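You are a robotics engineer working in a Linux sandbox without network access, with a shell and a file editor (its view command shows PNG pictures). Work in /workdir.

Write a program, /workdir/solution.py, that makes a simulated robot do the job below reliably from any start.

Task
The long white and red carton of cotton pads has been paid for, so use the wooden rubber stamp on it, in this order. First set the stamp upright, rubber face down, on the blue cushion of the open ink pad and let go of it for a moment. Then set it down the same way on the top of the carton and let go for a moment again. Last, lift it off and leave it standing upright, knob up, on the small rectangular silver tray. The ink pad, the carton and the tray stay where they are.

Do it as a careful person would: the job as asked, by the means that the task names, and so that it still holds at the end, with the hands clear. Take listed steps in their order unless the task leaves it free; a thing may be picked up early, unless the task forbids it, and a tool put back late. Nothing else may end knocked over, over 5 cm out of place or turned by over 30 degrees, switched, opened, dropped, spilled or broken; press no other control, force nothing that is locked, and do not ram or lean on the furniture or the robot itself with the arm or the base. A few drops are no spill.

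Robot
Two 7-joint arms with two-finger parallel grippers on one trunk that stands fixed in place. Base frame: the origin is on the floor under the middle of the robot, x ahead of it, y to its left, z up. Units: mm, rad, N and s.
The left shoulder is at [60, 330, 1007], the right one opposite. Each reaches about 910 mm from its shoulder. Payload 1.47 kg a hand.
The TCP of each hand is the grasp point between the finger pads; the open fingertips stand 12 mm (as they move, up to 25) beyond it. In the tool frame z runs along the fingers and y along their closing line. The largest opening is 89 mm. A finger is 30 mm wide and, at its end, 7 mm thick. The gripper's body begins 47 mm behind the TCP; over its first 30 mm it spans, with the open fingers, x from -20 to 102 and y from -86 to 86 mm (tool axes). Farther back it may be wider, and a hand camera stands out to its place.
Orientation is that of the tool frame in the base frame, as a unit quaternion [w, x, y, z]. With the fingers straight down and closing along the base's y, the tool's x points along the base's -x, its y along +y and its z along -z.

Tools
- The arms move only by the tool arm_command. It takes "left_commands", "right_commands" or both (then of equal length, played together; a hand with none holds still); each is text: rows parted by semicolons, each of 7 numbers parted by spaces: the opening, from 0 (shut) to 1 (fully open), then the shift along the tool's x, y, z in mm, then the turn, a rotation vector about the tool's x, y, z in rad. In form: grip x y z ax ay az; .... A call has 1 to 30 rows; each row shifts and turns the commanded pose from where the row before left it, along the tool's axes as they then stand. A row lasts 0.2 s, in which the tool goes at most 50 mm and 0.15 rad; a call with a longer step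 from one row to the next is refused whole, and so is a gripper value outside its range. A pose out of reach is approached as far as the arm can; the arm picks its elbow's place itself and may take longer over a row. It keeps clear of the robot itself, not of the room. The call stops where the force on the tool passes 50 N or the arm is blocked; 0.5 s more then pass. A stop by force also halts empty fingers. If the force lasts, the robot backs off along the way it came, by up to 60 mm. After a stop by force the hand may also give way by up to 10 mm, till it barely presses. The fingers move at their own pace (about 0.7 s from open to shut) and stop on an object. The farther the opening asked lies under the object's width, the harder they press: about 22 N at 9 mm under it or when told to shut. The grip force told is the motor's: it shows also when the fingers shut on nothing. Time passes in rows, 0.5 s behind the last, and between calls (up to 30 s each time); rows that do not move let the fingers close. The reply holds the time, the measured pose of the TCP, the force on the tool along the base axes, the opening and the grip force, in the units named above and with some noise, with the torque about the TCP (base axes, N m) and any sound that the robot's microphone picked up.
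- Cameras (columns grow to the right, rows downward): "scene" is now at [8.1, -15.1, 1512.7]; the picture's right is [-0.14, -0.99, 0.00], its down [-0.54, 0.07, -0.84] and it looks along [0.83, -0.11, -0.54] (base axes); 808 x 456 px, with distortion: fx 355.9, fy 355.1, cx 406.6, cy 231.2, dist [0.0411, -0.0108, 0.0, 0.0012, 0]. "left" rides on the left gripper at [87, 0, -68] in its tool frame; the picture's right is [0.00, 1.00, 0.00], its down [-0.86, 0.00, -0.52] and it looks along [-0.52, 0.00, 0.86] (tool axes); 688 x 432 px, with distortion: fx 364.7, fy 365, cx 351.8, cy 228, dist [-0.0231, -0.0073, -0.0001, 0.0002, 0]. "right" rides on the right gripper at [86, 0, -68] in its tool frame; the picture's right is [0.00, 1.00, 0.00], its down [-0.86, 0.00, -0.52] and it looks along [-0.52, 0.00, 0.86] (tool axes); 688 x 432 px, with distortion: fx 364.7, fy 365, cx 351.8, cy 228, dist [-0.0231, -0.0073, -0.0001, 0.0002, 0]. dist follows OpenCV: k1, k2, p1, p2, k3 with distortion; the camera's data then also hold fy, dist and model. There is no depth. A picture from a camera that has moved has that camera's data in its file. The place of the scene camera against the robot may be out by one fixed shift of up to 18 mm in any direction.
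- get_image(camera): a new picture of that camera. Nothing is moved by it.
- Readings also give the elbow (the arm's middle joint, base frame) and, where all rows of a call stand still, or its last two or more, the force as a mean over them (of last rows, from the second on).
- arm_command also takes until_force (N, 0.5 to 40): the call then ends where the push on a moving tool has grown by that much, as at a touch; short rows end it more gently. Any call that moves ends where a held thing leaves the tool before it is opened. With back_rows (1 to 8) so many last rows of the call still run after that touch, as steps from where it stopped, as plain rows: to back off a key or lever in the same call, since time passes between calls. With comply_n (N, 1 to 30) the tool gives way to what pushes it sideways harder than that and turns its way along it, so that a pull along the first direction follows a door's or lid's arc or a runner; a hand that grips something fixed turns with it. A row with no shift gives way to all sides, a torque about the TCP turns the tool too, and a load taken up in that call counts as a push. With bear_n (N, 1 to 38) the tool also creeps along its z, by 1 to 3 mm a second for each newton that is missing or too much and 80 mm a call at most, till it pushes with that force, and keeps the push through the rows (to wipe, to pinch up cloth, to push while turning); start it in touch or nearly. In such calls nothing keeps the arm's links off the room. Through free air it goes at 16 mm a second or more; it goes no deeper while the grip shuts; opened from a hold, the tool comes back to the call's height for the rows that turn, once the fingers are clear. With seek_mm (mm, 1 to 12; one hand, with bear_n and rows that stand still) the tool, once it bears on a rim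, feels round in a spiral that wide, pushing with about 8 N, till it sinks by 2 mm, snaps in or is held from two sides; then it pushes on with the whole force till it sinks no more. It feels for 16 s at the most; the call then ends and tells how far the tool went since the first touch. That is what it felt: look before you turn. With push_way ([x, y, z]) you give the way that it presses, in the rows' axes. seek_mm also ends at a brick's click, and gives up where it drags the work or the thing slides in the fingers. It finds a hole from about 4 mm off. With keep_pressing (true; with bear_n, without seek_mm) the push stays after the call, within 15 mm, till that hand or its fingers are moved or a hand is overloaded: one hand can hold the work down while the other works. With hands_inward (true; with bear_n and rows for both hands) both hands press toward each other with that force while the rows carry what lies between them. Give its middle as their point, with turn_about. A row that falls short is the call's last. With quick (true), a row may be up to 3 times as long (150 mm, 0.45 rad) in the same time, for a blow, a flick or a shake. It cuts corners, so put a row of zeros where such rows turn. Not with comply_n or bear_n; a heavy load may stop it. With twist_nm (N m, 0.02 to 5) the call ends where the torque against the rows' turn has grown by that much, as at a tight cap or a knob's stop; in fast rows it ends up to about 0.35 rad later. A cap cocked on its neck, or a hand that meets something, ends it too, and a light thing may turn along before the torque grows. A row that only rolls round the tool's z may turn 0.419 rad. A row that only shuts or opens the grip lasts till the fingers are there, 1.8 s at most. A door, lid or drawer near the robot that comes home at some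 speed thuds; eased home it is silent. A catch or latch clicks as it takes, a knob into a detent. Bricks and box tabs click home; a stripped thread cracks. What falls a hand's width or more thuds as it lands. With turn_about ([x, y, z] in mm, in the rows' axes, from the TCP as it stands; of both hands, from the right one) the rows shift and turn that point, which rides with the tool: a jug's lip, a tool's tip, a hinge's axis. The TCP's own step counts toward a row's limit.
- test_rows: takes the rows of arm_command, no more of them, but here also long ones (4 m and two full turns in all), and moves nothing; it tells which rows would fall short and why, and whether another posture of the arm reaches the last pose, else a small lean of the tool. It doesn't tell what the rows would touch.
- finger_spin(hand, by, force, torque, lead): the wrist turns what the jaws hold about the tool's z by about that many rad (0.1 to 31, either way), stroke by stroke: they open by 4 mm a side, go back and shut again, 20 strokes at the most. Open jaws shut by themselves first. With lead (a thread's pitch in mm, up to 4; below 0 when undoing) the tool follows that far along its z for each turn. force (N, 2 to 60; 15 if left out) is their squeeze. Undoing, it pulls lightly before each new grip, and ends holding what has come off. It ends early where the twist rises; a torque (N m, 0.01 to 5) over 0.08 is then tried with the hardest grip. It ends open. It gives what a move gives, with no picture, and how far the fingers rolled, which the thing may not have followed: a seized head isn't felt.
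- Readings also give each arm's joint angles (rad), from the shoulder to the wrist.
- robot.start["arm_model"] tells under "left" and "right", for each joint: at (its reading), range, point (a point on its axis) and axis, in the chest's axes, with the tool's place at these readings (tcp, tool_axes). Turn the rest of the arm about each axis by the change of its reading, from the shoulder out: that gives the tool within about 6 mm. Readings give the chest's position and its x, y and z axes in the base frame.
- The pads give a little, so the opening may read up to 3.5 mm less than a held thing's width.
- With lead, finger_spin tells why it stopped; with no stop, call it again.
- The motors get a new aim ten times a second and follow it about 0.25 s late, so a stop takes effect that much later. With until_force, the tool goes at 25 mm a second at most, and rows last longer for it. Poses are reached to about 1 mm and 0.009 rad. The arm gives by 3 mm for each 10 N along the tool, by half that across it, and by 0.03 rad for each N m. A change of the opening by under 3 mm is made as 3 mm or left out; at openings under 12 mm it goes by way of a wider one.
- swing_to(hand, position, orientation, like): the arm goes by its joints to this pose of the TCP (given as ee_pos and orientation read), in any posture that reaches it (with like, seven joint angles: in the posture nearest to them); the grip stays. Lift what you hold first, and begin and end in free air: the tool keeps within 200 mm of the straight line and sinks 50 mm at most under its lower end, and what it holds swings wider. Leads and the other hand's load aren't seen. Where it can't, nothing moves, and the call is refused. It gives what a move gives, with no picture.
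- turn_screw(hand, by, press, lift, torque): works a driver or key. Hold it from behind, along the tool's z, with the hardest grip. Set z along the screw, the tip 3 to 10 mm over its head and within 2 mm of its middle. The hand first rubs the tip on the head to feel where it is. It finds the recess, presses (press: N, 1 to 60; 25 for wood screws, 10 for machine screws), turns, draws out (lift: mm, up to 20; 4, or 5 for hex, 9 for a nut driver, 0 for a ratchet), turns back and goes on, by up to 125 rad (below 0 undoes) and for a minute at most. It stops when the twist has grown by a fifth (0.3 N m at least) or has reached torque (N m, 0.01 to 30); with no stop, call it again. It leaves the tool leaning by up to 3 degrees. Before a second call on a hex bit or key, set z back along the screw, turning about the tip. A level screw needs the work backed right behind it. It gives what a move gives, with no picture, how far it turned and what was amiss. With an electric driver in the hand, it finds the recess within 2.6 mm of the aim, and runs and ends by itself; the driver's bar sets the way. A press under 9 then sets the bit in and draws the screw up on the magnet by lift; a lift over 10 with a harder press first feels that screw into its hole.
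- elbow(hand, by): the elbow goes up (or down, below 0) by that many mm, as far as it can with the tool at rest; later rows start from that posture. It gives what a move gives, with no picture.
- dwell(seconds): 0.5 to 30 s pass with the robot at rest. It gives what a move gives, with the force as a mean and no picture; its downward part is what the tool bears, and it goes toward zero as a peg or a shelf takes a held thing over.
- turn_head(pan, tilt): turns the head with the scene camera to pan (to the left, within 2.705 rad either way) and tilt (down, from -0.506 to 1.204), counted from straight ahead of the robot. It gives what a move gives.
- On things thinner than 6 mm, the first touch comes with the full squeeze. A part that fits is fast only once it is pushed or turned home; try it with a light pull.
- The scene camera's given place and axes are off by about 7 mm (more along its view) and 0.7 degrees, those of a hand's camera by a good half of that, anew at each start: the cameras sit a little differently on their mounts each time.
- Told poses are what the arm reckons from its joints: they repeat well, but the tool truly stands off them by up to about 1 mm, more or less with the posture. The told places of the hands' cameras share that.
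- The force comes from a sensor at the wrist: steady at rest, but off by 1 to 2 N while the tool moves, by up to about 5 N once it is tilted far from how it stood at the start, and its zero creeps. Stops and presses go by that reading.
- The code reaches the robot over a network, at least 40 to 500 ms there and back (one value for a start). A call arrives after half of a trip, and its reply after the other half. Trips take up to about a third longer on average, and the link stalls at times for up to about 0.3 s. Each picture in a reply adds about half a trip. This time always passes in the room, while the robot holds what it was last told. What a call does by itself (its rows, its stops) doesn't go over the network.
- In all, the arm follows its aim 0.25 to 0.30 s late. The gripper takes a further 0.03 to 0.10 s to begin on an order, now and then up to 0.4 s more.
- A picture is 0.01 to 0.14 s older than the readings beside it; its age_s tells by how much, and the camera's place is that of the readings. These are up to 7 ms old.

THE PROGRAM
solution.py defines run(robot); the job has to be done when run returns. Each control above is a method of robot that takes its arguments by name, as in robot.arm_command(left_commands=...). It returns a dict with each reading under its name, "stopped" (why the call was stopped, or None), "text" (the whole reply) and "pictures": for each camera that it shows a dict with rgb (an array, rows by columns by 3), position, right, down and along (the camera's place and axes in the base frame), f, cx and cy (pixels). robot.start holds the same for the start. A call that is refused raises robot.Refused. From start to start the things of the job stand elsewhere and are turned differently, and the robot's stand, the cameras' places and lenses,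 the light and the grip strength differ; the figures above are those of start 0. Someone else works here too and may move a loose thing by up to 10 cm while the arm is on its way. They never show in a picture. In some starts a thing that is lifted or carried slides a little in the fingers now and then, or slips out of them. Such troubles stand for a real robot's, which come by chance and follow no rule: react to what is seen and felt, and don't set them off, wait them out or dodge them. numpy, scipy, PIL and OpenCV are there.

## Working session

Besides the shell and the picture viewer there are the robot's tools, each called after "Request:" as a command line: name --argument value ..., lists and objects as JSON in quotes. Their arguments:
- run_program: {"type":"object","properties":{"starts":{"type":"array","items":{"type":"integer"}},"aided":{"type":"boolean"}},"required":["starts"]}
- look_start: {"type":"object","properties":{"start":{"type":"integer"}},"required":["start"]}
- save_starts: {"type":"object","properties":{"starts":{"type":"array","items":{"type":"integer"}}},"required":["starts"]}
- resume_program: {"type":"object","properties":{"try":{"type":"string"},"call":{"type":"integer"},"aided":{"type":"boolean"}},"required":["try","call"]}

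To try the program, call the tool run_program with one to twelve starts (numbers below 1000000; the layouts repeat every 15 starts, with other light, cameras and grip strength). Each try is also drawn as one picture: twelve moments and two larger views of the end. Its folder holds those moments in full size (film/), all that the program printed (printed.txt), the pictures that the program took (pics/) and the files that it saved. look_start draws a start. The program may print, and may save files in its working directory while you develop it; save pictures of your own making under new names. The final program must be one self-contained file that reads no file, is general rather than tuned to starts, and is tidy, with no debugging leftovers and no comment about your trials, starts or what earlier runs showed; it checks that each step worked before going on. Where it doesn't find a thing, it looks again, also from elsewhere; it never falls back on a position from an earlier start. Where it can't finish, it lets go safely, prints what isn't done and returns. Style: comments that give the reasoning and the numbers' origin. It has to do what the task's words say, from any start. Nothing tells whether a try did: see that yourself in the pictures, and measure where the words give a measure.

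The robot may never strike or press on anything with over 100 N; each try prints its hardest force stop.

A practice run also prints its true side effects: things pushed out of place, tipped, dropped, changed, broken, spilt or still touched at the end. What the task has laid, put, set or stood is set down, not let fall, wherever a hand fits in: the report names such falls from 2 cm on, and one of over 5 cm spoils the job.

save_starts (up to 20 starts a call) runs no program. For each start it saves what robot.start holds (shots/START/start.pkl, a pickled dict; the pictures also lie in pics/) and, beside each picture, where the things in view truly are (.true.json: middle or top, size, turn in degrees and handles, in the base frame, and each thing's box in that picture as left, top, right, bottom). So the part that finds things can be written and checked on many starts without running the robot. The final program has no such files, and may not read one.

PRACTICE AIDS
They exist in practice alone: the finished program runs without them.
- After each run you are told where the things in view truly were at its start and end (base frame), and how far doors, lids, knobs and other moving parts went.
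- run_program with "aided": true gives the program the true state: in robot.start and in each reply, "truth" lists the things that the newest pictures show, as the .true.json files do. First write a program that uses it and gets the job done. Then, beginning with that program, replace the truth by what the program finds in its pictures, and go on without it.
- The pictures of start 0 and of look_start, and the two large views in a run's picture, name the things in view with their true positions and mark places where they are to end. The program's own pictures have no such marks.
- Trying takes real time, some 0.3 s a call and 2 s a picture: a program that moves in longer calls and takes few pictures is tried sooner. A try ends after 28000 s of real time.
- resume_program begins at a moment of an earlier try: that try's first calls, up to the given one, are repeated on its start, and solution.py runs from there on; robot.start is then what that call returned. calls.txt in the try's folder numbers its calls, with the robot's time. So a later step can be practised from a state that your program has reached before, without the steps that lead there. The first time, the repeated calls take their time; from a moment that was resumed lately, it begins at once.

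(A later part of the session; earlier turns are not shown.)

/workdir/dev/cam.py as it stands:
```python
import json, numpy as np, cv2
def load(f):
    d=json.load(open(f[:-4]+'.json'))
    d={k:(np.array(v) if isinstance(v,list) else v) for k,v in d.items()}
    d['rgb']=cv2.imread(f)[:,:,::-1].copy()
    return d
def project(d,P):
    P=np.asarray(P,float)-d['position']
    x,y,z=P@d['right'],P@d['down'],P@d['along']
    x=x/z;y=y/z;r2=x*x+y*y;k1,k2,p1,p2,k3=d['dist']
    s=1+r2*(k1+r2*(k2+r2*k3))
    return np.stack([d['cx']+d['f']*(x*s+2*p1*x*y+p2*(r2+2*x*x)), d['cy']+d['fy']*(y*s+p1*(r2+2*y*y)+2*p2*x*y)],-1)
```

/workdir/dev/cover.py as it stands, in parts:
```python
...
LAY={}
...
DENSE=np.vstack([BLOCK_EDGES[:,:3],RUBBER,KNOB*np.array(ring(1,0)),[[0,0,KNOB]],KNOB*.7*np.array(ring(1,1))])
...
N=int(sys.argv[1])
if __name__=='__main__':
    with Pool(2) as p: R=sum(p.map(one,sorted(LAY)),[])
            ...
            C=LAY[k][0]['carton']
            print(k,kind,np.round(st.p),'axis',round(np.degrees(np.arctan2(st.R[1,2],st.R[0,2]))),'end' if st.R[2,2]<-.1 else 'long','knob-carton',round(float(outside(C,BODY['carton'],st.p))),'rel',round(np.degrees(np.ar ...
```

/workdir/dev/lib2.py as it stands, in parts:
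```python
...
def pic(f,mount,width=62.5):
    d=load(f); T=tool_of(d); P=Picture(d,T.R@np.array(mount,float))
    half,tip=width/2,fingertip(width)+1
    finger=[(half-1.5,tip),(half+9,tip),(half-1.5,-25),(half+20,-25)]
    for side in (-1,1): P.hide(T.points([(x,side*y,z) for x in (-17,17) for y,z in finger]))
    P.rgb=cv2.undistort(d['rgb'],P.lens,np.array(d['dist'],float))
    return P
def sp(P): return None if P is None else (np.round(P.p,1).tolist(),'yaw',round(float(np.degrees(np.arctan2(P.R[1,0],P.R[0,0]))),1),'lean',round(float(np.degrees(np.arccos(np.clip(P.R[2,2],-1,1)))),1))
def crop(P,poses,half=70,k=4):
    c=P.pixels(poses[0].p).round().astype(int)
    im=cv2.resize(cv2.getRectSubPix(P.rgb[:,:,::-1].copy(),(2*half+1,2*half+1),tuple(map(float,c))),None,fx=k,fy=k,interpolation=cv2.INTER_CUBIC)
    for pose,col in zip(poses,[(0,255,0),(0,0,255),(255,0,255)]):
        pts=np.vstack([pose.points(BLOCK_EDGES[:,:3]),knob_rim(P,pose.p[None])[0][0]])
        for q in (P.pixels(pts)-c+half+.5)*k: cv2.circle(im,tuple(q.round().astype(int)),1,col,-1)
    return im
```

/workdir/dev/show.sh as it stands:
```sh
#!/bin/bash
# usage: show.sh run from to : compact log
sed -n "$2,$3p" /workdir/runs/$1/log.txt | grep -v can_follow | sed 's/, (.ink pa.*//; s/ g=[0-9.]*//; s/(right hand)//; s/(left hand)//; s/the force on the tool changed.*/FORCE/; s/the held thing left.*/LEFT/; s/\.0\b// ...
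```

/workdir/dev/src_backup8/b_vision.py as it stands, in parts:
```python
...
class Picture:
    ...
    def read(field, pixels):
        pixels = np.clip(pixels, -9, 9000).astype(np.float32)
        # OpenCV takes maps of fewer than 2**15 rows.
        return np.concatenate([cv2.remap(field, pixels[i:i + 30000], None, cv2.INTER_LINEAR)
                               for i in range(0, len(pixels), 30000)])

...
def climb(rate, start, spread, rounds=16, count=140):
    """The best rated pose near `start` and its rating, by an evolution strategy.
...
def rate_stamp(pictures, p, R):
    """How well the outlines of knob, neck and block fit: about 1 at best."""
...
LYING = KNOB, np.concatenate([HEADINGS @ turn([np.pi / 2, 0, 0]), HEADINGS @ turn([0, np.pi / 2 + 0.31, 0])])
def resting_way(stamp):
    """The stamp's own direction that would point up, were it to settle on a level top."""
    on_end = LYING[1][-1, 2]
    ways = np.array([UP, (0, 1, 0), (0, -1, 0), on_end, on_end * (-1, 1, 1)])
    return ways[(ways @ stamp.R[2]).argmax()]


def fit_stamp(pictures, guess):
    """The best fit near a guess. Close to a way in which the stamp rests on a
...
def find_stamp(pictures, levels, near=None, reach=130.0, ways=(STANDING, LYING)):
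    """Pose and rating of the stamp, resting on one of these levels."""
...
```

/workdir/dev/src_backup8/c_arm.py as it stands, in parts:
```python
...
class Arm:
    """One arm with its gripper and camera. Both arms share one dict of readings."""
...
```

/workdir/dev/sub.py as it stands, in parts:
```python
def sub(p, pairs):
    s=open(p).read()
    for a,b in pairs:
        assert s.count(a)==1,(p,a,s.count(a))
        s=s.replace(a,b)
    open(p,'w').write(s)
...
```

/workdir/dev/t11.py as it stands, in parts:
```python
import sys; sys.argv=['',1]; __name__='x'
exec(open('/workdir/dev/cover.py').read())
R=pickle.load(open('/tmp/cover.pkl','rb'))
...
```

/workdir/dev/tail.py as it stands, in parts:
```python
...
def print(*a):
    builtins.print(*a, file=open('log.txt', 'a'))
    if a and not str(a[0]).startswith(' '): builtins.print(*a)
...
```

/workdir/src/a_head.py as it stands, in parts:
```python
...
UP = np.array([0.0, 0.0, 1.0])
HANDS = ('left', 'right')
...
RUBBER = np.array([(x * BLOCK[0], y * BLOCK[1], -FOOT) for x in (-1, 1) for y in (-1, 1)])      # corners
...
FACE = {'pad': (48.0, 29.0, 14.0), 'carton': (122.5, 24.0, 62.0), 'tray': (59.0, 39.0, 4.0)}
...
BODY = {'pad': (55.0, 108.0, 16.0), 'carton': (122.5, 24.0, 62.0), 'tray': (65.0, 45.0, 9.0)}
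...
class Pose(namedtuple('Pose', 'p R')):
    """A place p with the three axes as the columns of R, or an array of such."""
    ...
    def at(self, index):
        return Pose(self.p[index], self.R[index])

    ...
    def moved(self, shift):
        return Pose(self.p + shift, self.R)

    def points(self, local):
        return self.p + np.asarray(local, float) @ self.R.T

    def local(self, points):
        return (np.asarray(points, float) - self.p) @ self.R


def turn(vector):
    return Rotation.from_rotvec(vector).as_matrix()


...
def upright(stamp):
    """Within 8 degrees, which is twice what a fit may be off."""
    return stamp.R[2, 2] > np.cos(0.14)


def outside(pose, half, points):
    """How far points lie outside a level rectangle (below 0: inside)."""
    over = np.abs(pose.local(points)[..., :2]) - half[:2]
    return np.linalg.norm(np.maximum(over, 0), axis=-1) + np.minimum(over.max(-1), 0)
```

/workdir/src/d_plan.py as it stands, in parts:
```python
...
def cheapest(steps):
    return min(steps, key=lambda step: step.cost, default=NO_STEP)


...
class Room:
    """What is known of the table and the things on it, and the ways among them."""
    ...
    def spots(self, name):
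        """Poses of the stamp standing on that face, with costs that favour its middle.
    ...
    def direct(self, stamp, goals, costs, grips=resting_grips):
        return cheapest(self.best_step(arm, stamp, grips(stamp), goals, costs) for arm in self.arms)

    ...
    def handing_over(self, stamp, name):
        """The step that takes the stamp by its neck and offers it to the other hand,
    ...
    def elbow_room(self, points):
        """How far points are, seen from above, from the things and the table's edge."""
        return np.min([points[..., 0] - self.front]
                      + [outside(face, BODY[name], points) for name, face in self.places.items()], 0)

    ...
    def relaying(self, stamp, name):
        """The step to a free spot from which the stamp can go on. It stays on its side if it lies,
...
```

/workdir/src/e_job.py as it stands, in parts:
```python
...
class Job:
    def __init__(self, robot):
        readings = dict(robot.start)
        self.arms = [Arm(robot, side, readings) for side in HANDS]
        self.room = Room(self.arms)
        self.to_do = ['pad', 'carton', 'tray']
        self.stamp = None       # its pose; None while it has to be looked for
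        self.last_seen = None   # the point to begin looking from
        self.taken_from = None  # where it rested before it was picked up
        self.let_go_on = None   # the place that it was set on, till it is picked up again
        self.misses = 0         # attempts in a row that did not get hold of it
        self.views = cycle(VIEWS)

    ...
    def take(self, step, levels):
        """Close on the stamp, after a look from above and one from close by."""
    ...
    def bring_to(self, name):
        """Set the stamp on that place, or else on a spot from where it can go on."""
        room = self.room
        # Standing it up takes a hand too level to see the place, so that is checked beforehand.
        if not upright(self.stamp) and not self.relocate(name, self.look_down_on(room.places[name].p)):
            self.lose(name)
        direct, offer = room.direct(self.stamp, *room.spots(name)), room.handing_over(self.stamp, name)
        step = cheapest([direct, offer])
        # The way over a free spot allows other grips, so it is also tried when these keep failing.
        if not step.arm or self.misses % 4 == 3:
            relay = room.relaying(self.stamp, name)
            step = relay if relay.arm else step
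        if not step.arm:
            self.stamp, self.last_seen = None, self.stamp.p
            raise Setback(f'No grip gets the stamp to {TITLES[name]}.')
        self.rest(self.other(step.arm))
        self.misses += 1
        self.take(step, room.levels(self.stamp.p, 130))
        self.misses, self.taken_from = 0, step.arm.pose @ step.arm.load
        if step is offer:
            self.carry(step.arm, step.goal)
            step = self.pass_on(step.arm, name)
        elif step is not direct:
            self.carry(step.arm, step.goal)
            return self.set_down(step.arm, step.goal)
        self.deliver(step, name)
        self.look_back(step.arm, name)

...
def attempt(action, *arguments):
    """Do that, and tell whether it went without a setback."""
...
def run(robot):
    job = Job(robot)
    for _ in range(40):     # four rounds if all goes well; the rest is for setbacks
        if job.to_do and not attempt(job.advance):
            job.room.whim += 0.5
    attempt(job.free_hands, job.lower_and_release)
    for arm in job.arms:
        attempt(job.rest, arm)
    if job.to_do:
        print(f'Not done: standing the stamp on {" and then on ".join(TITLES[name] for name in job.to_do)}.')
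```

```bash
cd /workdir; dev/show.sh 037_start465 28 62; echo; dev/show.sh 038_start468 19 110 | grep -v "swing1\|look_down"
```

```text
   367.9 l swing1  p=[450.4,420.1,1150.1] h0 t15 F=[-0.6,0.1,0.1] w=88.8 
  TAKE right cost 17.3 tilt 35/24 roll 16/27 goal ([692.2,-240,817.4],'yaw',40,'lean',90)
   370.5 r swing1  p=[774.8,-324.1,1022] h19 t35 F=[0.3,0.2,0.5] w=88.8 
   pic 11 take [('rubber',[846,-318,817],20,91)
     find_stamp (1,([852.9,-338.6,814.7],'yaw',20.8,'lean',90),0.67) 1.2s
     accept ([852.9,-338.6,814.6],'yaw',20.8,'lean',90) 0.67 0.67
   374.1 r arm_c5  p=[828,-290.3,901.2] h21 t24 F=[0.2,0.3,0.1] w=62 
   pic 12 take [('rubber',[846,-318,817],20,91)
     accept ([853,-338.9,817.1],'yaw',21.3,'lean',90) 0.59 0.41
   376.4 r arm_c3  p=[833.8,-289.1,889.5] h21 t24 F=[0.4,0.4,0.1] w=48 
   379.4 r arm_c11 ['until_force'] p=[854.5,-281.2,839.4] h21 t24 F=[0.4,0.2,0.1] w=48 
   380.6 r arm_c1  p=[854.5,-281.2,839.6] h21 t24 F=[0.4,0.4,0.4] w=16.8 
   382.5 r arm_c6  p=[854.5,-281.2,901.9] h21 t24 F=[0.4,0.3,-0.5] w=16.8 
   385.5 r arm_c10  p=[674.2,-185,901.6] h40 t24 F=[0.1,0.2,-0.1] w=16.8 
   387.4 r arm_c6 ['until_force'] p=[675.4,-184,873.6] h40 t24 F=[0.2,0,0.2] w=16.8 
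   392.8 r arm_c28 ['until_force'] p=[674,-185.5,839.3] h40 t24 F=[0.2,-0.1,0.8] w=16.8 ["stopped in row 24 : FORCE
   395.1 r arm_c8 ['bear_n'] p=[674.4,-185.4,838.6] h40 t23 F=[-0.9,0.1,4.5] w=16.8 
   396.7 r arm_c1  p=[674.1,-185.6,838.3] h39 t23 F=[0,-0.1,0.4] w=62.4 
   398.9 r dwell1  p=[674.2,-185.6,838.4] h39 t23 F=[0,0.1,0.4] w=62.4 
   401.1 r arm_c8  p=[646,-208.9,1018.8] h39 t24 F=[0.1,0.1,-0.1] w=62.4 
   402.8 r swing1  p=[621.7,-310.2,1041.9] h-0 t31 F=[0.5,0.6,0.2] w=62.4 
   pic 13 look_down_on [('rubber',[678,-222,816],39,89)
   404.6 r swing1  p=[622.3,-169.5,1042.2] h0 t31 F=[0.7,0.5,0.4] w=62.4 
   pic 14 look_down_on [('rubber',[678,-222,816],39,89)
     find_stamp (2,([691.2,-239.3,815.1],'yaw',39.7,'lean',90),0.68) 5.5s
   412.2 r swing1  p=[449.9,-419.8,1150.7] h-0 t15 F=[0.3,0.4,-0.3] w=62.4 
   413.9 l swing1  p=[703.7,115.6,1040.8] h0 t31 F=[-0.6,-0.5,-0.4] w=88.8 
   pic 15 look_down_on [('rubber',[678,-222,816],39,89)
   416.2 l swing1  p=[703.6,254.8,1041] h0 t31 F=[-0.6,0,0.1] w=88.8 
   pic 16 look_down_on [('rubber',[678,-222,816],39,89)
     refit tray True 1.09 [0.1,0.7,0] [773.3,186.8,805.5]
   418.3 l swing1  p=[450.2,419,1150.2] h0 t15 F=[-0.9,-0.2,0.5] w=88.8 
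  TAKE right cost 13.7 tilt 16/74 roll -58/21 goal ([758.7,183.4,867.5],'yaw',147.4,'lean',0)
   420.6 r swing1  p=[672.1,-274.5,1021.2] h-52 t10 F=[-0.1,-0.4,0.1] w=62.4 

     find_stamp (6,([922.7,532.5,851.2],'yaw',174.5,'lean',14.3),0.27) 7.3s
     find_stamp (6,([683.1,-423.2,818.7],'yaw',104.5,'lean',107.8),0.35) 16.1s
   pic 9 survey [('rubber',[675,-405,822],102,108)
   pic 10 survey [('rubber',[675,-405,822],102,108)
   pic 11 survey [('rubber',[675,-405,822],102,108)
   pic 12 survey [('rubber',[675,-405,822],102,108)
   pic 13 survey [('rubber',[675,-405,822],102,108)
   pic 14 survey [('rubber',[675,-405,822],102,108)
     find_stamp (6,([566.2,846.5,884.8],'yaw',95.9,'lean',12),0.24) 6.9s
     find_stamp (6,([682.4,-423.2,818.5],'yaw',104.5,'lean',107.8),0.37) 13.7s
     table_front (490.83765366842397,np.float64(798.2133049675962)) 0.1s
     refit tray True 1.09 [0.1,2.6,0] [679.1,233.3,802.2]
  TAKE right cost 13.9 tilt 23/23 roll 20/-17 goal ([560.8,160,814.1],'yaw',120,'lean',107.8)
   pic 17 take [('rubber',[675,-405,822],102,108)
     find_stamp (1,([679.8,-423.1,806.9],'yaw',103.3,'lean',107.8),0.53) 1.7s
     accept ([679.9,-423.1,807.1],'yaw',103.4,'lean',107.8) 0.53 0.53
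   408.8 r arm_c4  p=[661.8,-408.4,929] h13 t23 F=[-0.1,-0.1,-0.3] w=62 
   pic 18 take [('rubber',[675,-405,822],102,108)
     accept ([679.9,-424.4,811.3],'yaw',103.9,'lean',107.8) 0.57 0.57
   410.8 r arm_c3  p=[665.6,-406.3,919.3] h14 t23 F=[0,-0.1,-0.3] w=47.9 
   413.9 r arm_c12 ['until_force'] p=[675.5,-385.5,868.7] h14 t23 F=[0.1,-0.1,-0.3] w=47.9 
   415.1 r arm_c1  p=[675.3,-386.3,868.8] h14 t23 F=[-0.1,0.3,-0.4] w=16.8 
   418.8 r arm_c11  p=[675.5,-386.1,994.7] h14 t23 F=[0.2,-0.1,-0.8] w=16.8 
   425.1 r arm_c28  p=[547.7,196.1,932.8] h30 t23 F=[-0.5,-0.4,-0.9] w=16.8 
   426.9 r arm_c6 ['until_force'] p=[545.5,195.6,905.9] h30 t23 F=[-0.3,-0.2,-0.9] w=16.8 
   432.7 r arm_c28 ['until_force'] p=[546.2,195.3,868.7] h30 t23 F=[0.1,-0.1,0] w=16.8 ["stopped in row 26 : FORCE
   434.9 r arm_c8 ['bear_n'] p=[546.5,195.4,868.6] h30 t23 F=[-0.8,-1,3.5] w=16.8 
   436.6 r arm_c1  p=[546.4,195.2,868.2] h30 t23 F=[0,-0.3,-0.3] w=62.4 
   438.6 r dwell1  p=[546.4,195.3,868.3] h30 t23 F=[0,-0.3,-0.3] w=62.4 
   440.8 r arm_c7  p=[538.7,160.9,1015.1] h30 t23 F=[-0.2,0,-0.4] w=62.4 
     find_stamp (2,([563.6,161.3,816.5],'yaw',120.5,'lean',107.8),0.56) 3.2s
     refit tray True 1.08 [0.1,-0.1,0] [679.2,233.2,802.2]
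  TAKE left cost 8.1 tilt 28/80 roll -41/51 goal ([679.2,233.2,864.2],'yaw',41.3,'lean',0)
   pic 23 take [('rubber',[552,179,822],120,109)
     find_stamp (1,([561.5,163.3,810.2],'yaw',141,'lean',98.7),0.58) 1.0s
     accept ([561.5,163.5,809.9],'yaw',141.5,'lean',98.6) 0.58 0.58
   460.2 l arm_c5  p=[576.8,146.6,891] h-59 t19 F=[-0.3,-1.2,-0.4] w=62 
   pic 24 take [('rubber',[552,179,822],120,109)
     accept ([563.8,158.6,819.8],'yaw',-76.8,'lean',86.8) 0.57 0.47
   462.2 l arm_c3  p=[565.8,156.1,889.3] h-60 t7 F=[-0.4,-0.9,0] w=47.9 
   465 l arm_c11 ['until_force'] p=[563.3,162.3,835.3] h-60 t7 F=[-0.2,-1,-0.3] w=47.9 
   467.1 l arm_c1  p=[563.2,162.2,835.2] h-60 t7 F=[-0.2,-1,0] w=31.4 
   468.7 l arm_c5  p=[563,162.3,891.2] h-60 t7 F=[-0.6,-0.9,-0.8] w=31.4 
   475.4 l arm_c30  p=[667.6,223.4,900.8] h41 t80 F=[-2.1,-1.8,1] w=31.4 
   476.5 l arm_c2 ['until_force'] p=[667.3,223.5,896.2] h41 t80 F=[-2.5,-1.2,0.8] w=31.4 
   480.5 l arm_c28 ['until_force'] p=[667.9,223.1,872.2] h42 t80 F=[-2,-0.9,1.7] w=31.4 ["stopped in row 17 : FORCE
   482.8 l arm_c8 ['bear_n'] p=[668.2,223.1,872.1] h42 t80 F=[-2.7,-1,4.8] w=31.4 
   484.4 l arm_c1  p=[668.2,223.1,872.1] h42 t80 F=[-2.4,-1,1.2] w=62.7 
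   486.5 l dwell1  p=[668.2,223,872.1] h42 t80 F=[-2.4,-1,1.2] w=62.7 
   487.9 l arm_c4  p=[616,177.7,888] h42 t79 F=[-2.5,-1.1,1] w=62.7 
   pic 25 look_back [('rubber',[672,217,843],50,0)
   490.4 l arm_c8  p=[558.1,124.5,1018.2] h42 t80 F=[-2.1,-1.6,1] w=62.7 
   pic 26 look_back [('rubber',[672,217,843],50,0)
     find_stamp (2,([672.1,217.2,865.2],'yaw',48.8,'lean',0),0.59) 2.6s
     refit tray True 0.96 [1.5,3.9,0] [680.7,237.1,802.2]
The stamp stands on the tray.
```

```bash
cd /workdir; cat > dev/t38b.py <<'EOF'
exec(open('/workdir/dev/lib2.py').read())
run='runs/038_start468'
meta=json.load(open(run+'/meta.json'))
files=sorted(f for f in glob.glob(run+'/pics/*.png'))
print(len(files),len(meta),files[:4])
files=files[-len(meta):]
def get(n):
    m=meta[n-3]; return pic(files[n-3],m['mount'],m['width'])
P=[get(23),get(24)]
out=[]
for s in (1,-1):
    true=Pose(np.array([563.6,161.3,816.5]),turn(np.radians(120.5)*UP)@turn([0,np.pi/2+.31,0]))
    if s<0: break
    print(true.R[:,2])
    for Q in (P[:1],P[1:],P):
        rate=lambda p,R: rate_stamp(Q,p,R)
        lev=climb(rate,true,[1,1,1.5,0,0,.03],8,100)
        fr=[fit_stamp(Q,true) for _ in range(3)]
        print(sp(lev[0]),round(lev[1],2),'|',[(sp(f[0])[4],round(f[1],2)) for f in fr])
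        if len(Q)==1: out.append(crop(Q[0],[lev[0],fr[0][0]],70,4))
cv2.imwrite('/tmp/a.png',np.hstack(out))
EOF
python3 dev/t38b.py
```

```text
24 24 ['runs/038_start468/pics/190_left.png', 'runs/038_start468/pics/193_right.png', 'runs/038_start468/pics/195_left.png', 'runs/038_start468/pics/197_right.png']
[-0.48334582  0.82055837 -0.30505864]
([561.8, 160.1, 808.4], 'yaw', -67.0, 'lean', 107.8) 0.13 | [(107.8, 0.1), (107.8, 0.15), (107.8, 0.15)]
([562.2, 161.3, 816.4], 'yaw', -63.4, 'lean', 107.8) 0.1 | [(107.8, 0.11), (107.8, 0.1), (107.8, 0.11)]
([563.8, 157.0, 815.6], 'yaw', -64.0, 'lean', 107.8) 0.11 | [(109.9, 0.15), (111.3, 0.14), (107.8, 0.11)]
```

View /tmp/a.png

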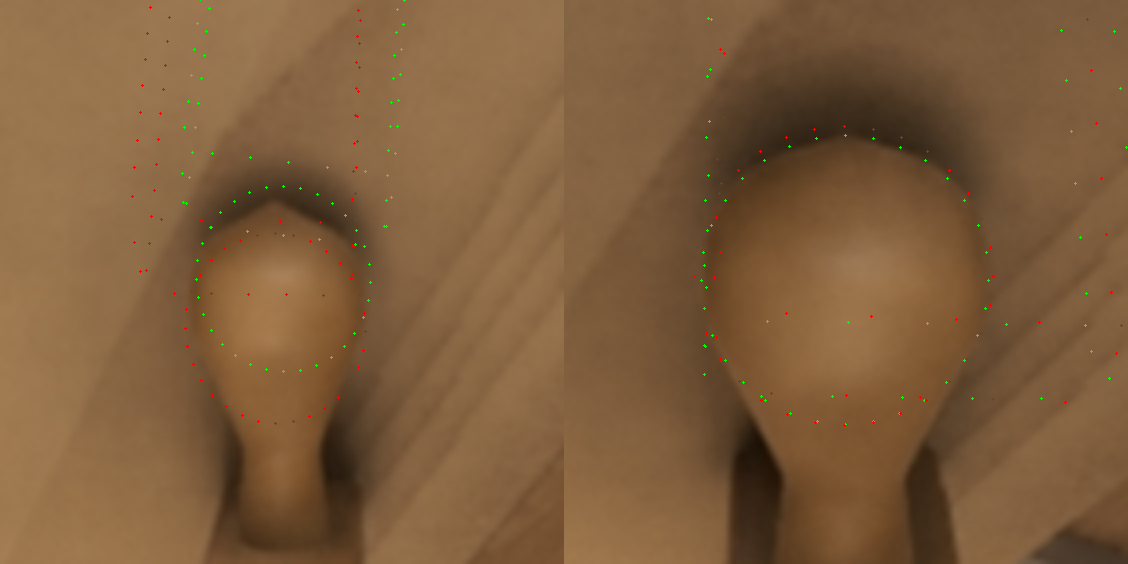

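```bash
cd /workdir; sed -i 's/np.radians(120.5)/np.radians(-59.5)/; s/crop(Q\[0\],\[lev\[0\],fr\[0\]\[0\]\],70,4)/crop(Q[0],[lev[0],fr[0][0]],150,2)/' dev/t38b.py; python3 dev/t38b.py
```

```text
24 24 ['runs/038_start468/pics/190_left.png', 'runs/038_start468/pics/193_right.png', 'runs/038_start468/pics/195_left.png', 'runs/038_start468/pics/197_right.png']
[ 0.48334582 -0.82055837 -0.30505864]
([561.2, 163.4, 810.3], 'yaw', 120.1, 'lean', 107.8) 0.55 | [(98.6, 0.58), (98.6, 0.58), (107.8, 0.55)]
([561.5, 162.6, 814.9], 'yaw', 119.5, 'lean', 107.8) 0.63 | [(107.8, 0.63), (107.8, 0.63), (107.8, 0.63)]
([562.1, 161.6, 815.5], 'yaw', 119.7, 'lean', 107.8) 0.62 | [(107.8, 0.62), (107.8, 0.62), (107.8, 0.62)]
```

View /tmp/a.png

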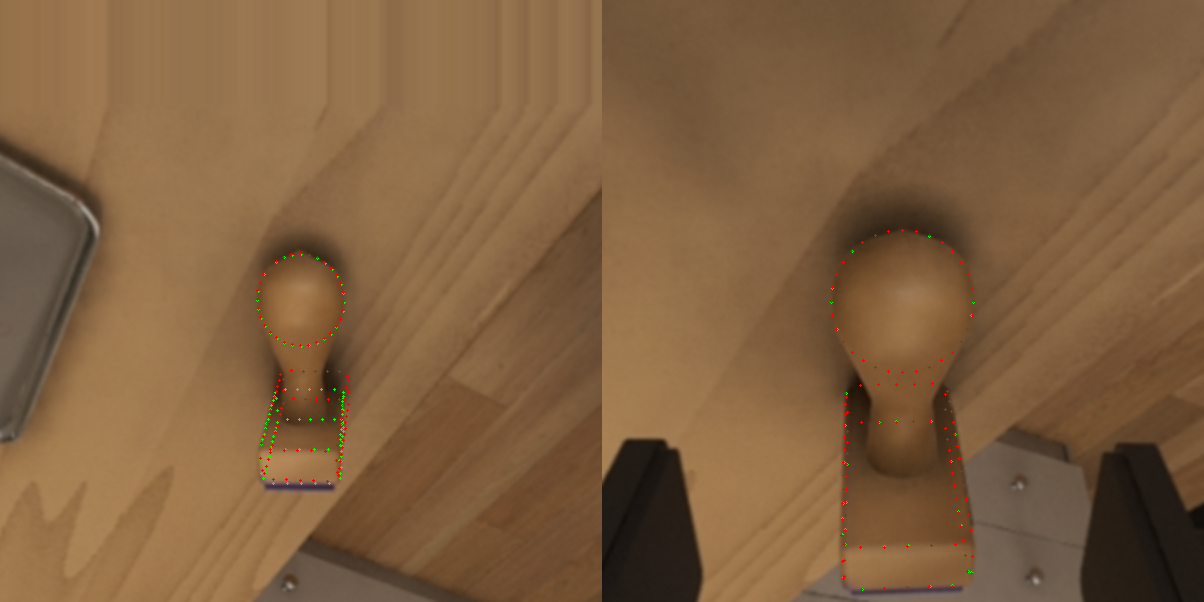

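```bash
cd /workdir; cat > dev/lean.py <<'EOF'
exec(open('/workdir/dev/lib2.py').read())
from multiprocessing import Pool
import os
def fit_new(pictures, guess):
    def rate(p, R): return rate_stamp(pictures, p, R)
    spread = np.array([2, 2, 3, 0.05, 0.05, 0.05])
    pose, rating = climb(rate, climb(rate, guess, spread, 12)[0], spread / 2, 10)
    up = pose.R @ resting_way(pose)
    level = Pose(pose.p, Rotation.align_vectors(UP, up)[0].as_matrix() @ pose.R)
    rest = climb(rate, level, [1, 1, 1.5, 0, 0, 0.03], 8, 100)
    return pose, rating, rest, np.degrees(np.arccos(up[2]))
jobs=[]
for run in sorted(glob.glob('runs/0[23]*')):
    if not os.path.exists(run+'/meta.json') or run.endswith('033_start463'): continue
    meta=json.load(open(run+'/meta.json'))
    files=sorted(f for f in glob.glob(run+'/pics/*.png') if not f.split('/')[-1].startswith('000'))
    if len(files)!=len(meta): continue
    for i in range(len(meta)-1):
        t=[t for t in meta[i]['truth'] if t['name']=='rubber stamp']
        if meta[i]['tag']==meta[i+1]['tag']=='take' and t and t[0]['tilt']>30 and meta[i]['pos'][2]>meta[i+1]['pos'][2]+30:
            jobs.append((run,i,files[i:i+2],meta[i:i+2],t[0]))
lean=lambda P: np.degrees(np.arccos(P.R[2,2]))
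def one(j):
    run,i,f,m,t=j
    P=[pic(a,b['mount'],b['width']) for a,b in zip(f,m)]
    g,r=find_stamp(P,[800,814] if t['centre'][2]<860 else [862],np.array(t['centre']),50,[LYING])
    if g is None or r<.3: return None
    out=[]
    for Q in (P[:1],P):
        pose,rating,rest,off=fit_new(Q,g)
        out+=[lean(pose),lean(rest[0]),off,rating/rest[1]]
    return run[5:],i+3,t['tilt'],np.round(out,2).tolist()
print(len(jobs))
with Pool(2) as p: R=[r for r in p.map(one,jobs) if r]
print(len(R))
for r in R:
    o=r[3]
    if o[2]>8 or o[6]>8 or abs(o[5]-r[2])>4: print(r)
EOF
time OMP_NUM_THREADS=1 python3 dev/lean.py
```

```text
92
91
('031_start420', 26, 94, [98.21, 90.0, 8.65, 1.33, 98.0, 90.0, 10.4, 1.29])
('032_start437', 16, 102, [102.55, 90.0, 12.87, 1.26, 102.37, 90.0, 12.37, 1.61])
('033_start451', 16, 123, [113.64, 107.76, 6.56, 1.03, 108.05, 107.76, 1.32, 1.02])
('035_start465', 36, 89, [85.14, 90.0, 9.02, 1.07, 93.1, 90.0, 3.18, 1.03])
('035_start466', 41, 92, [98.26, 90.0, 11.02, 1.05, 95.4, 90.0, 7.79, 1.13])
('035_start468', 20, 79, [77.96, 90.0, 12.05, 1.11, 78.36, 90.0, 11.64, 1.38])
('035_start472', 97, 89, [94.1, 90.0, 8.46, 1.08, 88.69, 90.0, 3.1, 1.04])
('038_start468', 23, 109, [98.64, 107.76, 9.65, 1.05, 104.32, 107.76, 3.51, 1.01])
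real	2m29.648s
user	4m45.031s
sys	0m1.501s
```

```bash
cd /workdir; python3 - <<'EOF'
exec(open('dev/sub.py').read())
sub('src/b_vision.py',[
("""    up = pose.R @ resting_way(pose)
    if up[2] < np.cos(0.14):
        return pose, rating
    level = Pose(pose.p, Rotation.align_vectors(UP, up)[0].as_matrix() @ pose.R)
    return climb(rate, level, [1, 1, 1.5, 0, 0, 0.03], 8, 100)
""","""    up = pose.R @ resting_way(pose)
    level = Pose(pose.p, Rotation.align_vectors(UP, up)[0].as_matrix() @ pose.R)
    level, level_rating = climb(rate, level, [1, 1, 1.5, 0, 0, 0.03], 8, 100)
    # The slope of a lying stamp hardly shows from above: a false one gains up to 8 %, a true one 25 % or more.
    doubtful = not upright(level) and rating < 1.15 * level_rating
    return (level, level_rating) if up[2] > np.cos(0.14) or doubtful else (pose, rating)
"""),
])
EOF
awk 'length>120' src/*.py
for r in 035_start467 035_start472; do n=$(grep -n "does not stand" runs/$r/log.txt | head -1 | cut -d: -f1); dev/show.sh $r $((n-30)) $((n+6)) | grep -v "swing1\|look_down"; echo; done
```

```text
     refit tray True 1.1 [0.1,0.1,0] [680.2,525.4,806.4]
  TAKE left cost 17.8 tilt 5/95 roll -25/-9 goal ([680.2,525.4,868.4],'yaw',98.5,'lean',0)
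   pic 63 take [('rubber',[645,-43,816],-160,89)
     find_stamp (1,([510.7,-44.3,922.3],'yaw',168,'lean',15.2),0.21) 1.5s
     accept ([652.4,-62.9,820.8],'yaw',21.3,'lean',90) 0.59 0.59
   543.4 l arm_c5  p=[649.3,-58.8,902.7] h-59 t5 F=[-1.3,0.4,0.4] w=62 
   pic 64 take [('rubber',[645,-43,816],-160,89)
     accept ([652.6,-62.2,818.5],'yaw',20.2,'lean',90) 0.64 0.66
   546.3 l arm_c4  p=[652,-59.3,886.4] h-60 t5 F=[-1.2,0.4,0.8] w=48.4 
   549.5 l arm_c12 ['until_force'] p=[653.3,-64.1,831.1] h-60 t5 F=[-1.3,0.2,0.7] w=48.4 
   550.8 l arm_c1  p=[653.3,-64.2,831.9] h-60 t5 F=[-1.5,0.1,1.1] w=30.8 
   553.9 l arm_c11  p=[645.2,-59.5,955.2] h-60 t5 F=[-1.4,0.1,0.1] w=30.4 
   555.6 l arm_c4  p=[613.4,-38.8,1051] h-60 t5 F=[-1.2,0.3,-0.1] w=30.4 
   562.1 l arm_c5  p=[666.5,524.1,909.1] h8 t95 F=[-1.8,0.1,-0.3] w=30.4 
   563.2 l arm_c1 ['until_force'] p=[666.9,522.9,905] h8 t95 F=[-1.5,0.4,-0.4] w=30.4 
   568.5 l arm_c28 ['until_force'] p=[667.9,523.4,873.7] h8 t95 F=[-1.3,0.2,0.9] w=30.4 ["stopped in row 22 : FORCE
   571 l arm_c8 ['bear_n'] p=[668.2,523.9,873.3] h8 t95 F=[-2.5,0,4.2] w=30.4 
   572.4 l arm_c1  p=[667.4,523.7,871] h8 t95 F=[-1.4,0.4,0.3] w=62.4 
   574.8 l dwell1  p=[667.4,523.7,871] h8 t95 F=[-1.4,0.4,0.2] w=62.4 
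   576.5 l arm_c4  p=[599.6,512.8,867.2] h8 t95 F=[0.5,0.7,4.9] w=62.4 
   pic 65 look_back [('rubber',[702,529,845],-69,17)
   579.7 l arm_c9  p=[517.6,500.3,1019.2] h9 t92 F=[-1.8,0.1,0.4] w=62.4 
   pic 66 look_back [('rubber',[702,529,845],-69,17)
     find_stamp (2,([698.5,531.2,868.4],'yaw',111.2,'lean',13.7),0.58) 2.2s
     refit tray True 0.93 [1,3.2,0] [681.2,528.6,806.4]
The stamp does not stand well on the tray.
     refit tray True 1.06 [2.1,-2.7,0] [683.3,525.9,806.4]
  TAKE left cost 0.9 tilt 15/2 roll 12/-0 goal ([683.2,525.9,868.4],'yaw',98.2,'lean',0)

     refit tray True 1.03 [-1,0.2,0] [669.9,451.7,803.7]
  TAKE left cost 10.2 tilt 28/65 roll 100/42 goal ([669.9,451.7,865.7],'yaw',157.4,'lean',0)
   pic 103 take [('rubber',[637,-23,816],-21,89)
     find_stamp (1,([642.9,-3.6,813.7],'yaw',158.9,'lean',90),0.67) 1.3s
     accept ([642.9,-3.7,813.5],'yaw',158.9,'lean',90) 0.67 0.67
   855.8 l arm_c5  p=[634.8,32,890] h69 t29 F=[0.9,0,-0.1] w=61.9 
   pic 104 take [('rubber',[637,-23,816],-21,89)
     accept ([643.5,-2.3,815.7],'yaw',158.9,'lean',90) 0.68 0.61
   859.3 l arm_c3  p=[635.7,28,878.1] h69 t29 F=[1,-0.1,0.1] w=48.1 
   862.8 l arm_c12 ['until_force'] p=[640.4,1.6,834.2] h69 t29 F=[0.9,-0.2,0.7] w=48.1 ["stopped in row 12 : FORCE
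   864.6 l arm_c1  p=[640.4,2.1,834] h69 t29 F=[0.9,0,0.1] w=30.8 
   866.7 l arm_c6  p=[639.2,2.1,894.9] h69 t29 F=[0.7,0,-0.7] w=31.7 
   873.1 l arm_c26  p=[659.5,438.2,907.5] h52 t65 F=[1.1,0.8,-0.9] w=31.1 
   874.4 l arm_c2 ['until_force'] p=[658.7,436,902] h52 t65 F=[0.8,-0.1,-0.9] w=31.1 
   880 l arm_c28 ['until_force'] p=[659.3,436.3,867.9] h52 t65 F=[0.8,-0.2,-0.6] w=31.1 ["stopped in row 24 : FORCE
   882.5 l arm_c8 ['bear_n'] p=[659.5,435.5,867.2] h52 t66 F=[-0.2,-2,4.4] w=31.1 
   884.2 l arm_c1  p=[659.5,435.4,867.2] h52 t66 F=[1,0.1,-0.6] w=61.9 
   886.6 l dwell1  p=[659.6,435.4,867.2] h52 t66 F=[1.1,-0.1,-0.6] w=61.9 
   888.4 l arm_c4  p=[619.8,387,894.5] h52 t65 F=[1.1,0.1,-0.6] w=61.9 
   pic 105 look_back [('rubber',[668,442,820],-41,89)
   891.5 l arm_c8  p=[576.2,327.5,1019.1] h52 t65 F=[1.2,0.3,-0.6] w=61.9 
   pic 106 look_back [('rubber',[668,442,820],-41,89)
     find_stamp (2,([655.8,426.8,816.6],'yaw',-39.8,'lean',90),0.76) 3.4s
     refit tray True 0.94 [0.4,-0.1,0] [670.3,451.7,803.7]
The stamp does not stand well on the tray.
     refit tray True 0.91 [0.7,0.3,0] [671.1,451.9,803.7]
  TAKE left cost 15.3 tilt 16/74 roll -129/25 goal ([670.9,451.9,865.7],'yaw',126.1,'lean',0)
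```

```bash
cd /workdir; for r in 035_start470 035_start472; do n=$(grep -n "refused" runs/$r/log.txt | head -1 | cut -d: -f1); dev/show.sh $r $((n-17)) $((n+8)) q | grep -v "look_down\|accept\|find_st\| pic "; echo; done; r=035_start467; n=$(grep -n "did not arrive" runs/$r/log.txt | head -1 | cut -d: -f1); dev/show.sh $r $((n-17)) $((n+8)) q | grep -v "look_down\|accept\|find_st\| pic "; sed -n "$((n-3)),$((n-1))p" runs/$r/log.txt | cut -c140-400
```

```text
     refit pad True 1.15 [-0.4,-1,0] [632.1,-48.8,814.1]
  TAKE right cost 13.1 tilt 16/74 roll 175/68 goal ([632.1,-48.8,876.1],'yaw',-176.6,'lean',0)
    84.3 r swing1  p=[598.7,-282.8,1019.8] h180 t16 F=[-0.2,0.1,0] w=62.5 q=[-1.64,-0.67,1.43,1.92,0.79,1.12,2.7] 
    88.1 r arm_c5  p=[626.1,-279.4,892.9] h-180 t16 F=[-0.3,0.3,0.3] w=62.5 q=[-1.88,-0.76,1.78,1.98,1,0.9,2.6] 
    90.3 r arm_c3  p=[627.9,-282.3,882] h-179 t16 F=[-0.1,0,0.1] w=48.5 q=[-1.9,-0.77,1.82,1.99,1.02,0.86,2.56] 
    93.4 r arm_c12 ['until_force'] p=[642.9,-281.1,828.8] h-179 t16 F=[-0.1,0.1,-0.1] w=48.5 q=[-2.02,-0.86,1.96,1.94,1.13,0.81,2.5] 
    94.6 r arm_c1  p=[642.8,-280.9,828.8] h-179 t16 F=[-0.2,0,0] w=31.1 q=[-2.02,-0.86,1.96,1.94,1.13,0.81,2.5] 
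    96.5 r arm_c6  p=[642.5,-280.9,892.5] h-179 t16 F=[-0.2,0,-0.9] w=31.1 q=[-1.95,-0.78,1.83,1.92,1,0.91,2.58] 
    98.5 r arm_c6  p=[641.5,-281.1,1050.1] h-179 t16 F=[-0.7,0.2,-1.2] w=31.1 q=[-1.88,-0.67,1.58,1.67,0.78,1.23,2.73] 
    98.5 r swing1  p=[641.5,-281.1,1050.1] h-179 t16 F=[-0.7,0.2,-1.2] w=31.1 q=[-1.88,-0.67,1.58,1.67,0.78,1.23,2.73] 
    98.5 r swing1  p=[641.5,-281.1,1050.1] h-179 t16 F=[-0.7,0.2,-1.2] w=31.1 q=[-1.88,-0.67,1.58,1.67,0.78,1.23,2.73] 
The right arm refused a move: it found no way there; nothing moved
    99.9 r arm_c1  p=[641.8,-280.9,1050.1] h-179 t16 F=[-0.7,0,-0.7] w=31.1 q=[-1.88,-0.67,1.58,1.67,0.78,1.23,2.73] 
   100.9 r arm_c1  p=[642.6,-281.2,1030.6] h-179 t16 F=[-0.4,0.3,-0.5] w=31.1 q=[-1.88,-0.67,1.61,1.72,0.79,1.18,2.72] 
   107.5 r arm_c30 ['until_force'] p=[643.6,-281.4,883.2] h-179 t16 F=[-0.3,-0.1,-0.6] w=31.1 q=[-1.96,-0.8,1.84,1.92,1.03,0.9,2.57] 
   109.1 r arm_c4 ['until_force'] p=[643.3,-281.3,863.1] h-179 t16 F=[0,0,-0.8] w=31.1 q=[-1.99,-0.81,1.9,1.93,1.05,0.86,2.55] 
   114.7 r arm_c28 ['until_force'] p=[643.8,-281.8,828.6] h-179 t16 F=[-0.2,0,0.4] w=31.1 q=[-2.03,-0.86,1.97,1.94,1.13,0.81,2.5] ["stopped in row 25 : FORCE
   117 r arm_c8 ['bear_n'] p=[644.3,-281.9,828.6] h-179 t16 F=[-1.1,0.1,3.8] w=31.1 q=[-2.03,-0.86,1.97,1.94,1.13,0.81,2.5] 
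   118.7 r arm_c1  p=[644.2,-282,828.6] h-179 t16 F=[-0.4,0,0.2] w=62.5 q=[-2.03,-0.86,1.97,1.93,1.13,0.81,2.5] 

     refit pad True 1.12 [0.1,0.2,0] [664.6,286.2,813.7]
  TAKE left cost 11.5 tilt 28/80 roll 93/-60 goal ([664.6,286.2,875.7],'yaw',-59.5,'lean',0)
   201.7 l swing1  p=[672.9,103.8,1019.3] h67 t26 F=[1.2,-0.6,0.2] w=61.9 q=[0.2,0.8,-0.03,0.78,0.47,1.66,1.37] 
   205.9 l arm_c5  p=[674.1,55.3,887.1] h66 t28 F=[1.1,-0.7,0.4] w=61.9 q=[0.27,0.88,-0.01,1.02,0.5,1.36,1.27] 
   208.4 l arm_c2  p=[672.5,53.4,879] h66 t29 F=[1.1,-0.8,0.4] w=48.1 q=[0.26,0.88,-0,1.05,0.51,1.33,1.27] 
   211.7 l arm_c12 ['until_force'] p=[662.7,29.2,829.7] h66 t28 F=[1.1,-0.3,0.6] w=48.1 q=[0.31,0.91,0,1.14,0.52,1.2,1.25] 
   213.2 l arm_c1  p=[662.8,29.5,829.9] h66 t28 F=[1.1,-0.6,0.5] w=30.8 q=[0.31,0.91,0,1.14,0.52,1.2,1.25] 
   216.1 l arm_c6  p=[662.5,28.6,892.6] h66 t28 F=[1.1,-0.6,-0.2] w=30.8 q=[0.31,0.84,0,1.07,0.5,1.31,1.31] 
   218.3 l arm_c6  p=[642.8,36.7,1048.7] h66 t28 F=[1.2,-0.3,0.1] w=30.8 q=[0.28,0.76,0.01,0.78,0.48,1.66,1.48] 
   218.3 l swing1  p=[642.8,36.7,1048.7] h66 t28 F=[1.2,-0.3,0.1] w=30.8 q=[0.28,0.76,0.01,0.78,0.48,1.66,1.48] 
   218.3 l swing1  p=[642.8,36.7,1048.7] h66 t28 F=[1.2,-0.3,0.1] w=30.8 q=[0.28,0.76,0.01,0.78,0.48,1.66,1.48] 
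The left arm refused a move: it found no way there; nothing moved
   220.2 l arm_c1  p=[642.9,36.6,1048.8] h66 t28 F=[1.1,-0.7,-0.2] w=30.8 q=[0.28,0.76,0.01,0.78,0.48,1.65,1.48] 
   222.4 l arm_c1  p=[654.2,34.6,1030.6] h66 t28 F=[1.1,-0.6,-0.2] w=30.8 q=[0.28,0.82,0.01,0.73,0.47,1.65,1.47] 
   230 l arm_c30 ['until_force'] p=[664,30.5,881] h66 t28 F=[1.1,-0.4,-0.1] w=30.8 q=[0.33,0.85,-0.04,1.09,0.53,1.29,1.29] 
   231.7 l arm_c4 ['until_force'] p=[665,29.4,862] h66 t28 F=[1.1,-0.6,-0.1] w=30.8 q=[0.33,0.87,-0.04,1.1,0.53,1.26,1.27] 
   237.1 l arm_c27 ['until_force'] p=[663.7,29.6,829.8] h67 t27 F=[0.8,-0.5,0.7] w=30.8 q=[0.33,0.9,-0.03,1.15,0.55,1.19,1.25] ["stopped in row 23 : FORCE
   239.6 l arm_c8 ['bear_n'] p=[663.8,29.5,829.7] h67 t28 F=[1.2,0,4] w=30.8 q=[0.33,0.9,-0.03,1.15,0.55,1.19,1.24] 
   241.5 l arm_c1  p=[663.7,29.4,829.8] h67 t27 F=[1.2,-0.7,0.4] w=61.9 q=[0.33,0.9,-0.03,1.15,0.55,1.19,1.25] 

   345 l arm_c2  p=[523.4,92.9,882.2] h-164 t22 F=[-1,-0.3,0.6] w=48 q=[0.48,0.14,0.06,2.22,-0.54,0.59,-1.9] 
   348.4 l arm_c12 ['until_force'] p=[543,99.2,831] h-163 t22 F=[-0.6,-0.4,0.5] w=48 q=[0.47,0.28,0.02,2.19,-0.64,0.47,-1.82] 
   349.9 l arm_c1  p=[542.8,98.8,830.6] h-164 t22 F=[-1.1,-0.3,0.4] w=31.2 q=[0.47,0.28,0.02,2.19,-0.64,0.47,-1.82] 
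   352 l arm_c6  p=[542.2,99.5,895.7] h-164 t22 F=[-0.9,-0.5,-0.2] w=31.2 q=[0.44,0.15,0.07,2.16,-0.5,0.61,-1.96] 
   359.1 l arm_c30  p=[661.7,185.3,920.3] h-54 t30 F=[-0.8,-0.7,0] w=31.2 q=[0.1,0.33,0.05,1.88,0.62,0.64,-1.25] 
   363.6 l arm_c12  p=[540.3,219.7,915.4] h-11 t68 F=[-0.8,-0.4,0] w=31.2 q=[-0.75,0.61,1.13,2.75,0.3,-1.2,-0.59] 
   364.7 l arm_c1 ['until_force'] p=[539.6,220.8,913.8] h-11 t68 F=[-1,-0.3,0.1] w=31.2 q=[-0.76,0.61,1.12,2.76,0.28,-1.2,-0.58] 
   371.1 l arm_c28 ['until_force'] p=[540.6,219.9,877] h-11 t68 F=[-0.7,-0.1,0.1] w=31.2 q=[-0.64,0.77,0.97,2.71,0.2,-1.32,-0.63] ["stopped in row 28 : FORCE
   373.6 l arm_c8 ['bear_n'] p=[540.7,219.5,876.6] h-11 t68 F=[-0.6,0.4,5.2] w=31.2 q=[-0.64,0.78,0.96,2.71,0.19,-1.32,-0.63] 
   375.3 l arm_c1  p=[540.6,219.4,876.6] h-11 t68 F=[-0.9,0,-0.1] w=62.8 q=[-0.64,0.78,0.96,2.71,0.19,-1.32,-0.62] 
   377.6 l dwell1  p=[540.6,219.4,876.7] h-11 t68 F=[-1.1,0.1,-0.1] w=62.8 q=[-0.64,0.78,0.96,2.71,0.19,-1.32,-0.62] 
   379.2 l arm_c4  p=[476.4,232.8,900.7] h-11 t68 F=[-1,-0.4,0] w=62.8 q=[-0.77,0.62,1.1,2.95,0.24,-1.38,-0.53] 
   383.2 l arm_c8  p=[433,241,973.8] h-11 t68 F=[-0.8,-0.5,0.2] w=62.8 q=[1,-0.38,-0.54,3.16,0.43,-0.97,-0.31] ["left hand out of reach,approached as far as the arm can: 
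The left hand did not arrive: out of reach.
   385.8 l arm_c5  p=[412.4,244.7,982.1] h-11 t68 F=[-0.9,-0.3,0.3] w=62.8 q=[1.97,-1.25,-1.15,3.07,0.85,-1.58,-1.24] ["left hand out of reach,approached as far as the ar
   386.8 l arm_c5  p=[412.6,244.8,982.3] h-11 t68 F=[-0.8,-0.2,0.2] w=62.8 q=[1.97,-1.24,-1.15,3.07,0.85,-1.58,-1.23] ["left hand out of reach,approached as far as the ar
   390.6 l swing1  p=[521.2,148.1,1042.6] h-0 t31 F=[-0.7,-0.3,0.6] w=62.8 q=[0.31,-0.28,0.12,2.3,-0.31,0.64,0.64] 
   393.6 l swing1  p=[521.5,286.9,1042.2] h0 t31 F=[-1,-0.2,0.4] w=62.8 q=[0.07,-0.41,0.04,2.44,-0.08,0.59,0.16] 
The stamp stands on the ink pad.

, 831.0], -91.0, 0), ('silver', [682.0, 524.0, 804.0], -82.0, None)]
 hand out of reach, approached as far as the arm can: row 5 (row 5: the arm would meet the robot's body; short by 3.0 mm and 0.0 rad)"]
```

```bash
cd /workdir; python3 - <<'EOF'
exec(open('dev/sub.py').read())
sub('src/e_job.py',[
("""        self.misses = 0         # attempts in a row that did not get hold of it
""","""        self.misses = 0         # setbacks since it was last picked up
"""),
("""        self.misses += 1
        self.take(step, room""","""        self.take(step, room"""),
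("""    for _ in range(40):     # four rounds if all goes well; the rest is for setbacks
        if job.to_do and not attempt(job.advance):
            job.room.whim += 0.5
""","""    # Four rounds do if all goes well. Ten in a row that do not get hold of the stamp are hopeless.
    for _ in range(40):
        if job.to_do and job.misses < 10 and not attempt(job.advance):
            job.misses += 1
            job.room.whim += 0.5
"""),
])
EOF
cat > dev/nominal.py <<'EOF'
import sys; SRC=sys.argv[1]; sys.argv=['',1]; __name__='x'
exec(open('/workdir/dev/cover.py').read().replace("exec(open('/workdir/dev/lib2.py').read())","exec(open('/workdir/dev/lib2.py').read().replace('/workdir/src','/workdir/'+SRC))"))
__name__='__main__'
import collections
def one(k):
    g=np.random.default_rng(k); out=[]
    t=json.load(open(glob.glob(f'shots/{k}/pics/*scene.true.json')[0]))
    t=[x for x in (t if isinstance(t,list) else t['things']) if x['name']=='rubber stamp']
    for i in range(9):
        room=Room([Arm(None,s,dict(start)) for s in HANDS]); room.table=800.; P,room.front=LAY[k]; room.places=dict(P)
        st=Pose(np.array([*t[0]['centre'][:2],862.]),turn(np.radians(t[0]['yaw'])*UP)) if t else None
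        w=g.uniform(0,7); d=np.array([np.cos(w),np.sin(w),0])*g.uniform(50,100); which=['stamp','pad','carton','tray'][i%4] if i<8 else None
        if which=='stamp' and st is not None:
            if room.elbow_room(st.moved(d).points(RUBBER)).min()>0: st=st.moved(d)
        elif which in FACE:
            if P[which].p[0]+d[0]>room.front+10: room.places[which]=P[which].moved(d)
        for name in FACE:
            if st is None: S,c=room.spots(name); st=S.at(c.argmin()); continue
            a,b=room.direct(st,*room.spots(name)),room.handing_over(st,name); step=cheapest([a,b]); kind='direct' if step is a else 'hand'
            if not step.arm: step=room.relaying(st,name); kind='relay' if step.arm else 'none'
            out.append((kind,step.cost))
            if kind in('relay','none'): print(k,i,which,name,kind,np.round(st.p),np.round(room.places[name].p))
            S,c=room.spots(name); st=step.goal if kind=='direct' else S.at(c.argmin())
    return out
with Pool(2) as p: R=sum(p.map(one,sorted(LAY)),[])
print(collections.Counter(r[0] for r in R),np.round(np.percentile([r[1] for r in R if np.isfinite(r[1])],[50,90,99]),2))
EOF
for s in dev/src_backup7 src; do echo $s; OMP_NUM_THREADS=1 python3 dev/nominal.py $s; done
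```

```text
dev/src_backup7
Counter({'direct': 394, 'hand': 11}) [1.19 3.1  8.13]
src
3 6 carton pad none [ 556. -438.  862.] [ 557. -206.  814.]
13 2 carton pad none [ 710. -269.  862.] [616.  -9. 814.]
Counter({'direct': 392, 'hand': 11, 'none': 2}) [1.19 3.1  8.13]
```

```bash
cd /workdir; cat > dev/beside.py <<'EOF'
import sys; SRC=sys.argv[1]; sys.argv=['',1]; __name__='x'
exec(open('/workdir/dev/cover.py').read().replace("exec(open('/workdir/dev/lib2.py').read())","exec(open('/workdir/dev/lib2.py').read().replace('/workdir/src','/workdir/'+SRC))"))
__name__='__main__'
import collections
def one(k):
    g=np.random.default_rng(k); out=[]
    room=Room([Arm(None,s,dict(start)) for s in HANDS]); room.table=800.; room.places,room.front=LAY[k]
    C=room.places['carton']
    while len(out)<20:
        st=Pose(C.points([g.uniform(-150,150),g.uniform(-80,80),0]),turn(g.uniform(0,7)*UP))
        d=outside(C,BODY['carton'],st.points(DENSE)).min()
        if not 0<d<15 or st.points(DENSE)[:,0].min()<room.front: continue
        name=('pad','carton','tray')[len(out)%3]
        a,b=room.direct(st,*room.spots(name)),room.handing_over(st,name); step=cheapest([a,b]); kind='direct' if step is a else 'hand'
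        if not step.arm: step=room.relaying(st,name); kind='relay' if step.arm else 'none'
        out.append(kind)
        if kind=='none': print(k,name,np.round(st.p),'knob-carton',round(float(outside(C,BODY['carton'],st.p))),np.round(C.local(st.p)))
    return out
with Pool(2) as p: R=sum(p.map(one,sorted(LAY)),[])
print(collections.Counter(R))
EOF
for s in dev/src_backup7 src; do echo $s; OMP_NUM_THREADS=1 python3 dev/beside.py $s; done
```

```text
dev/src_backup7
Counter({'direct': 293, 'relay': 7})
src
Counter({'direct': 293, 'relay': 7})
```

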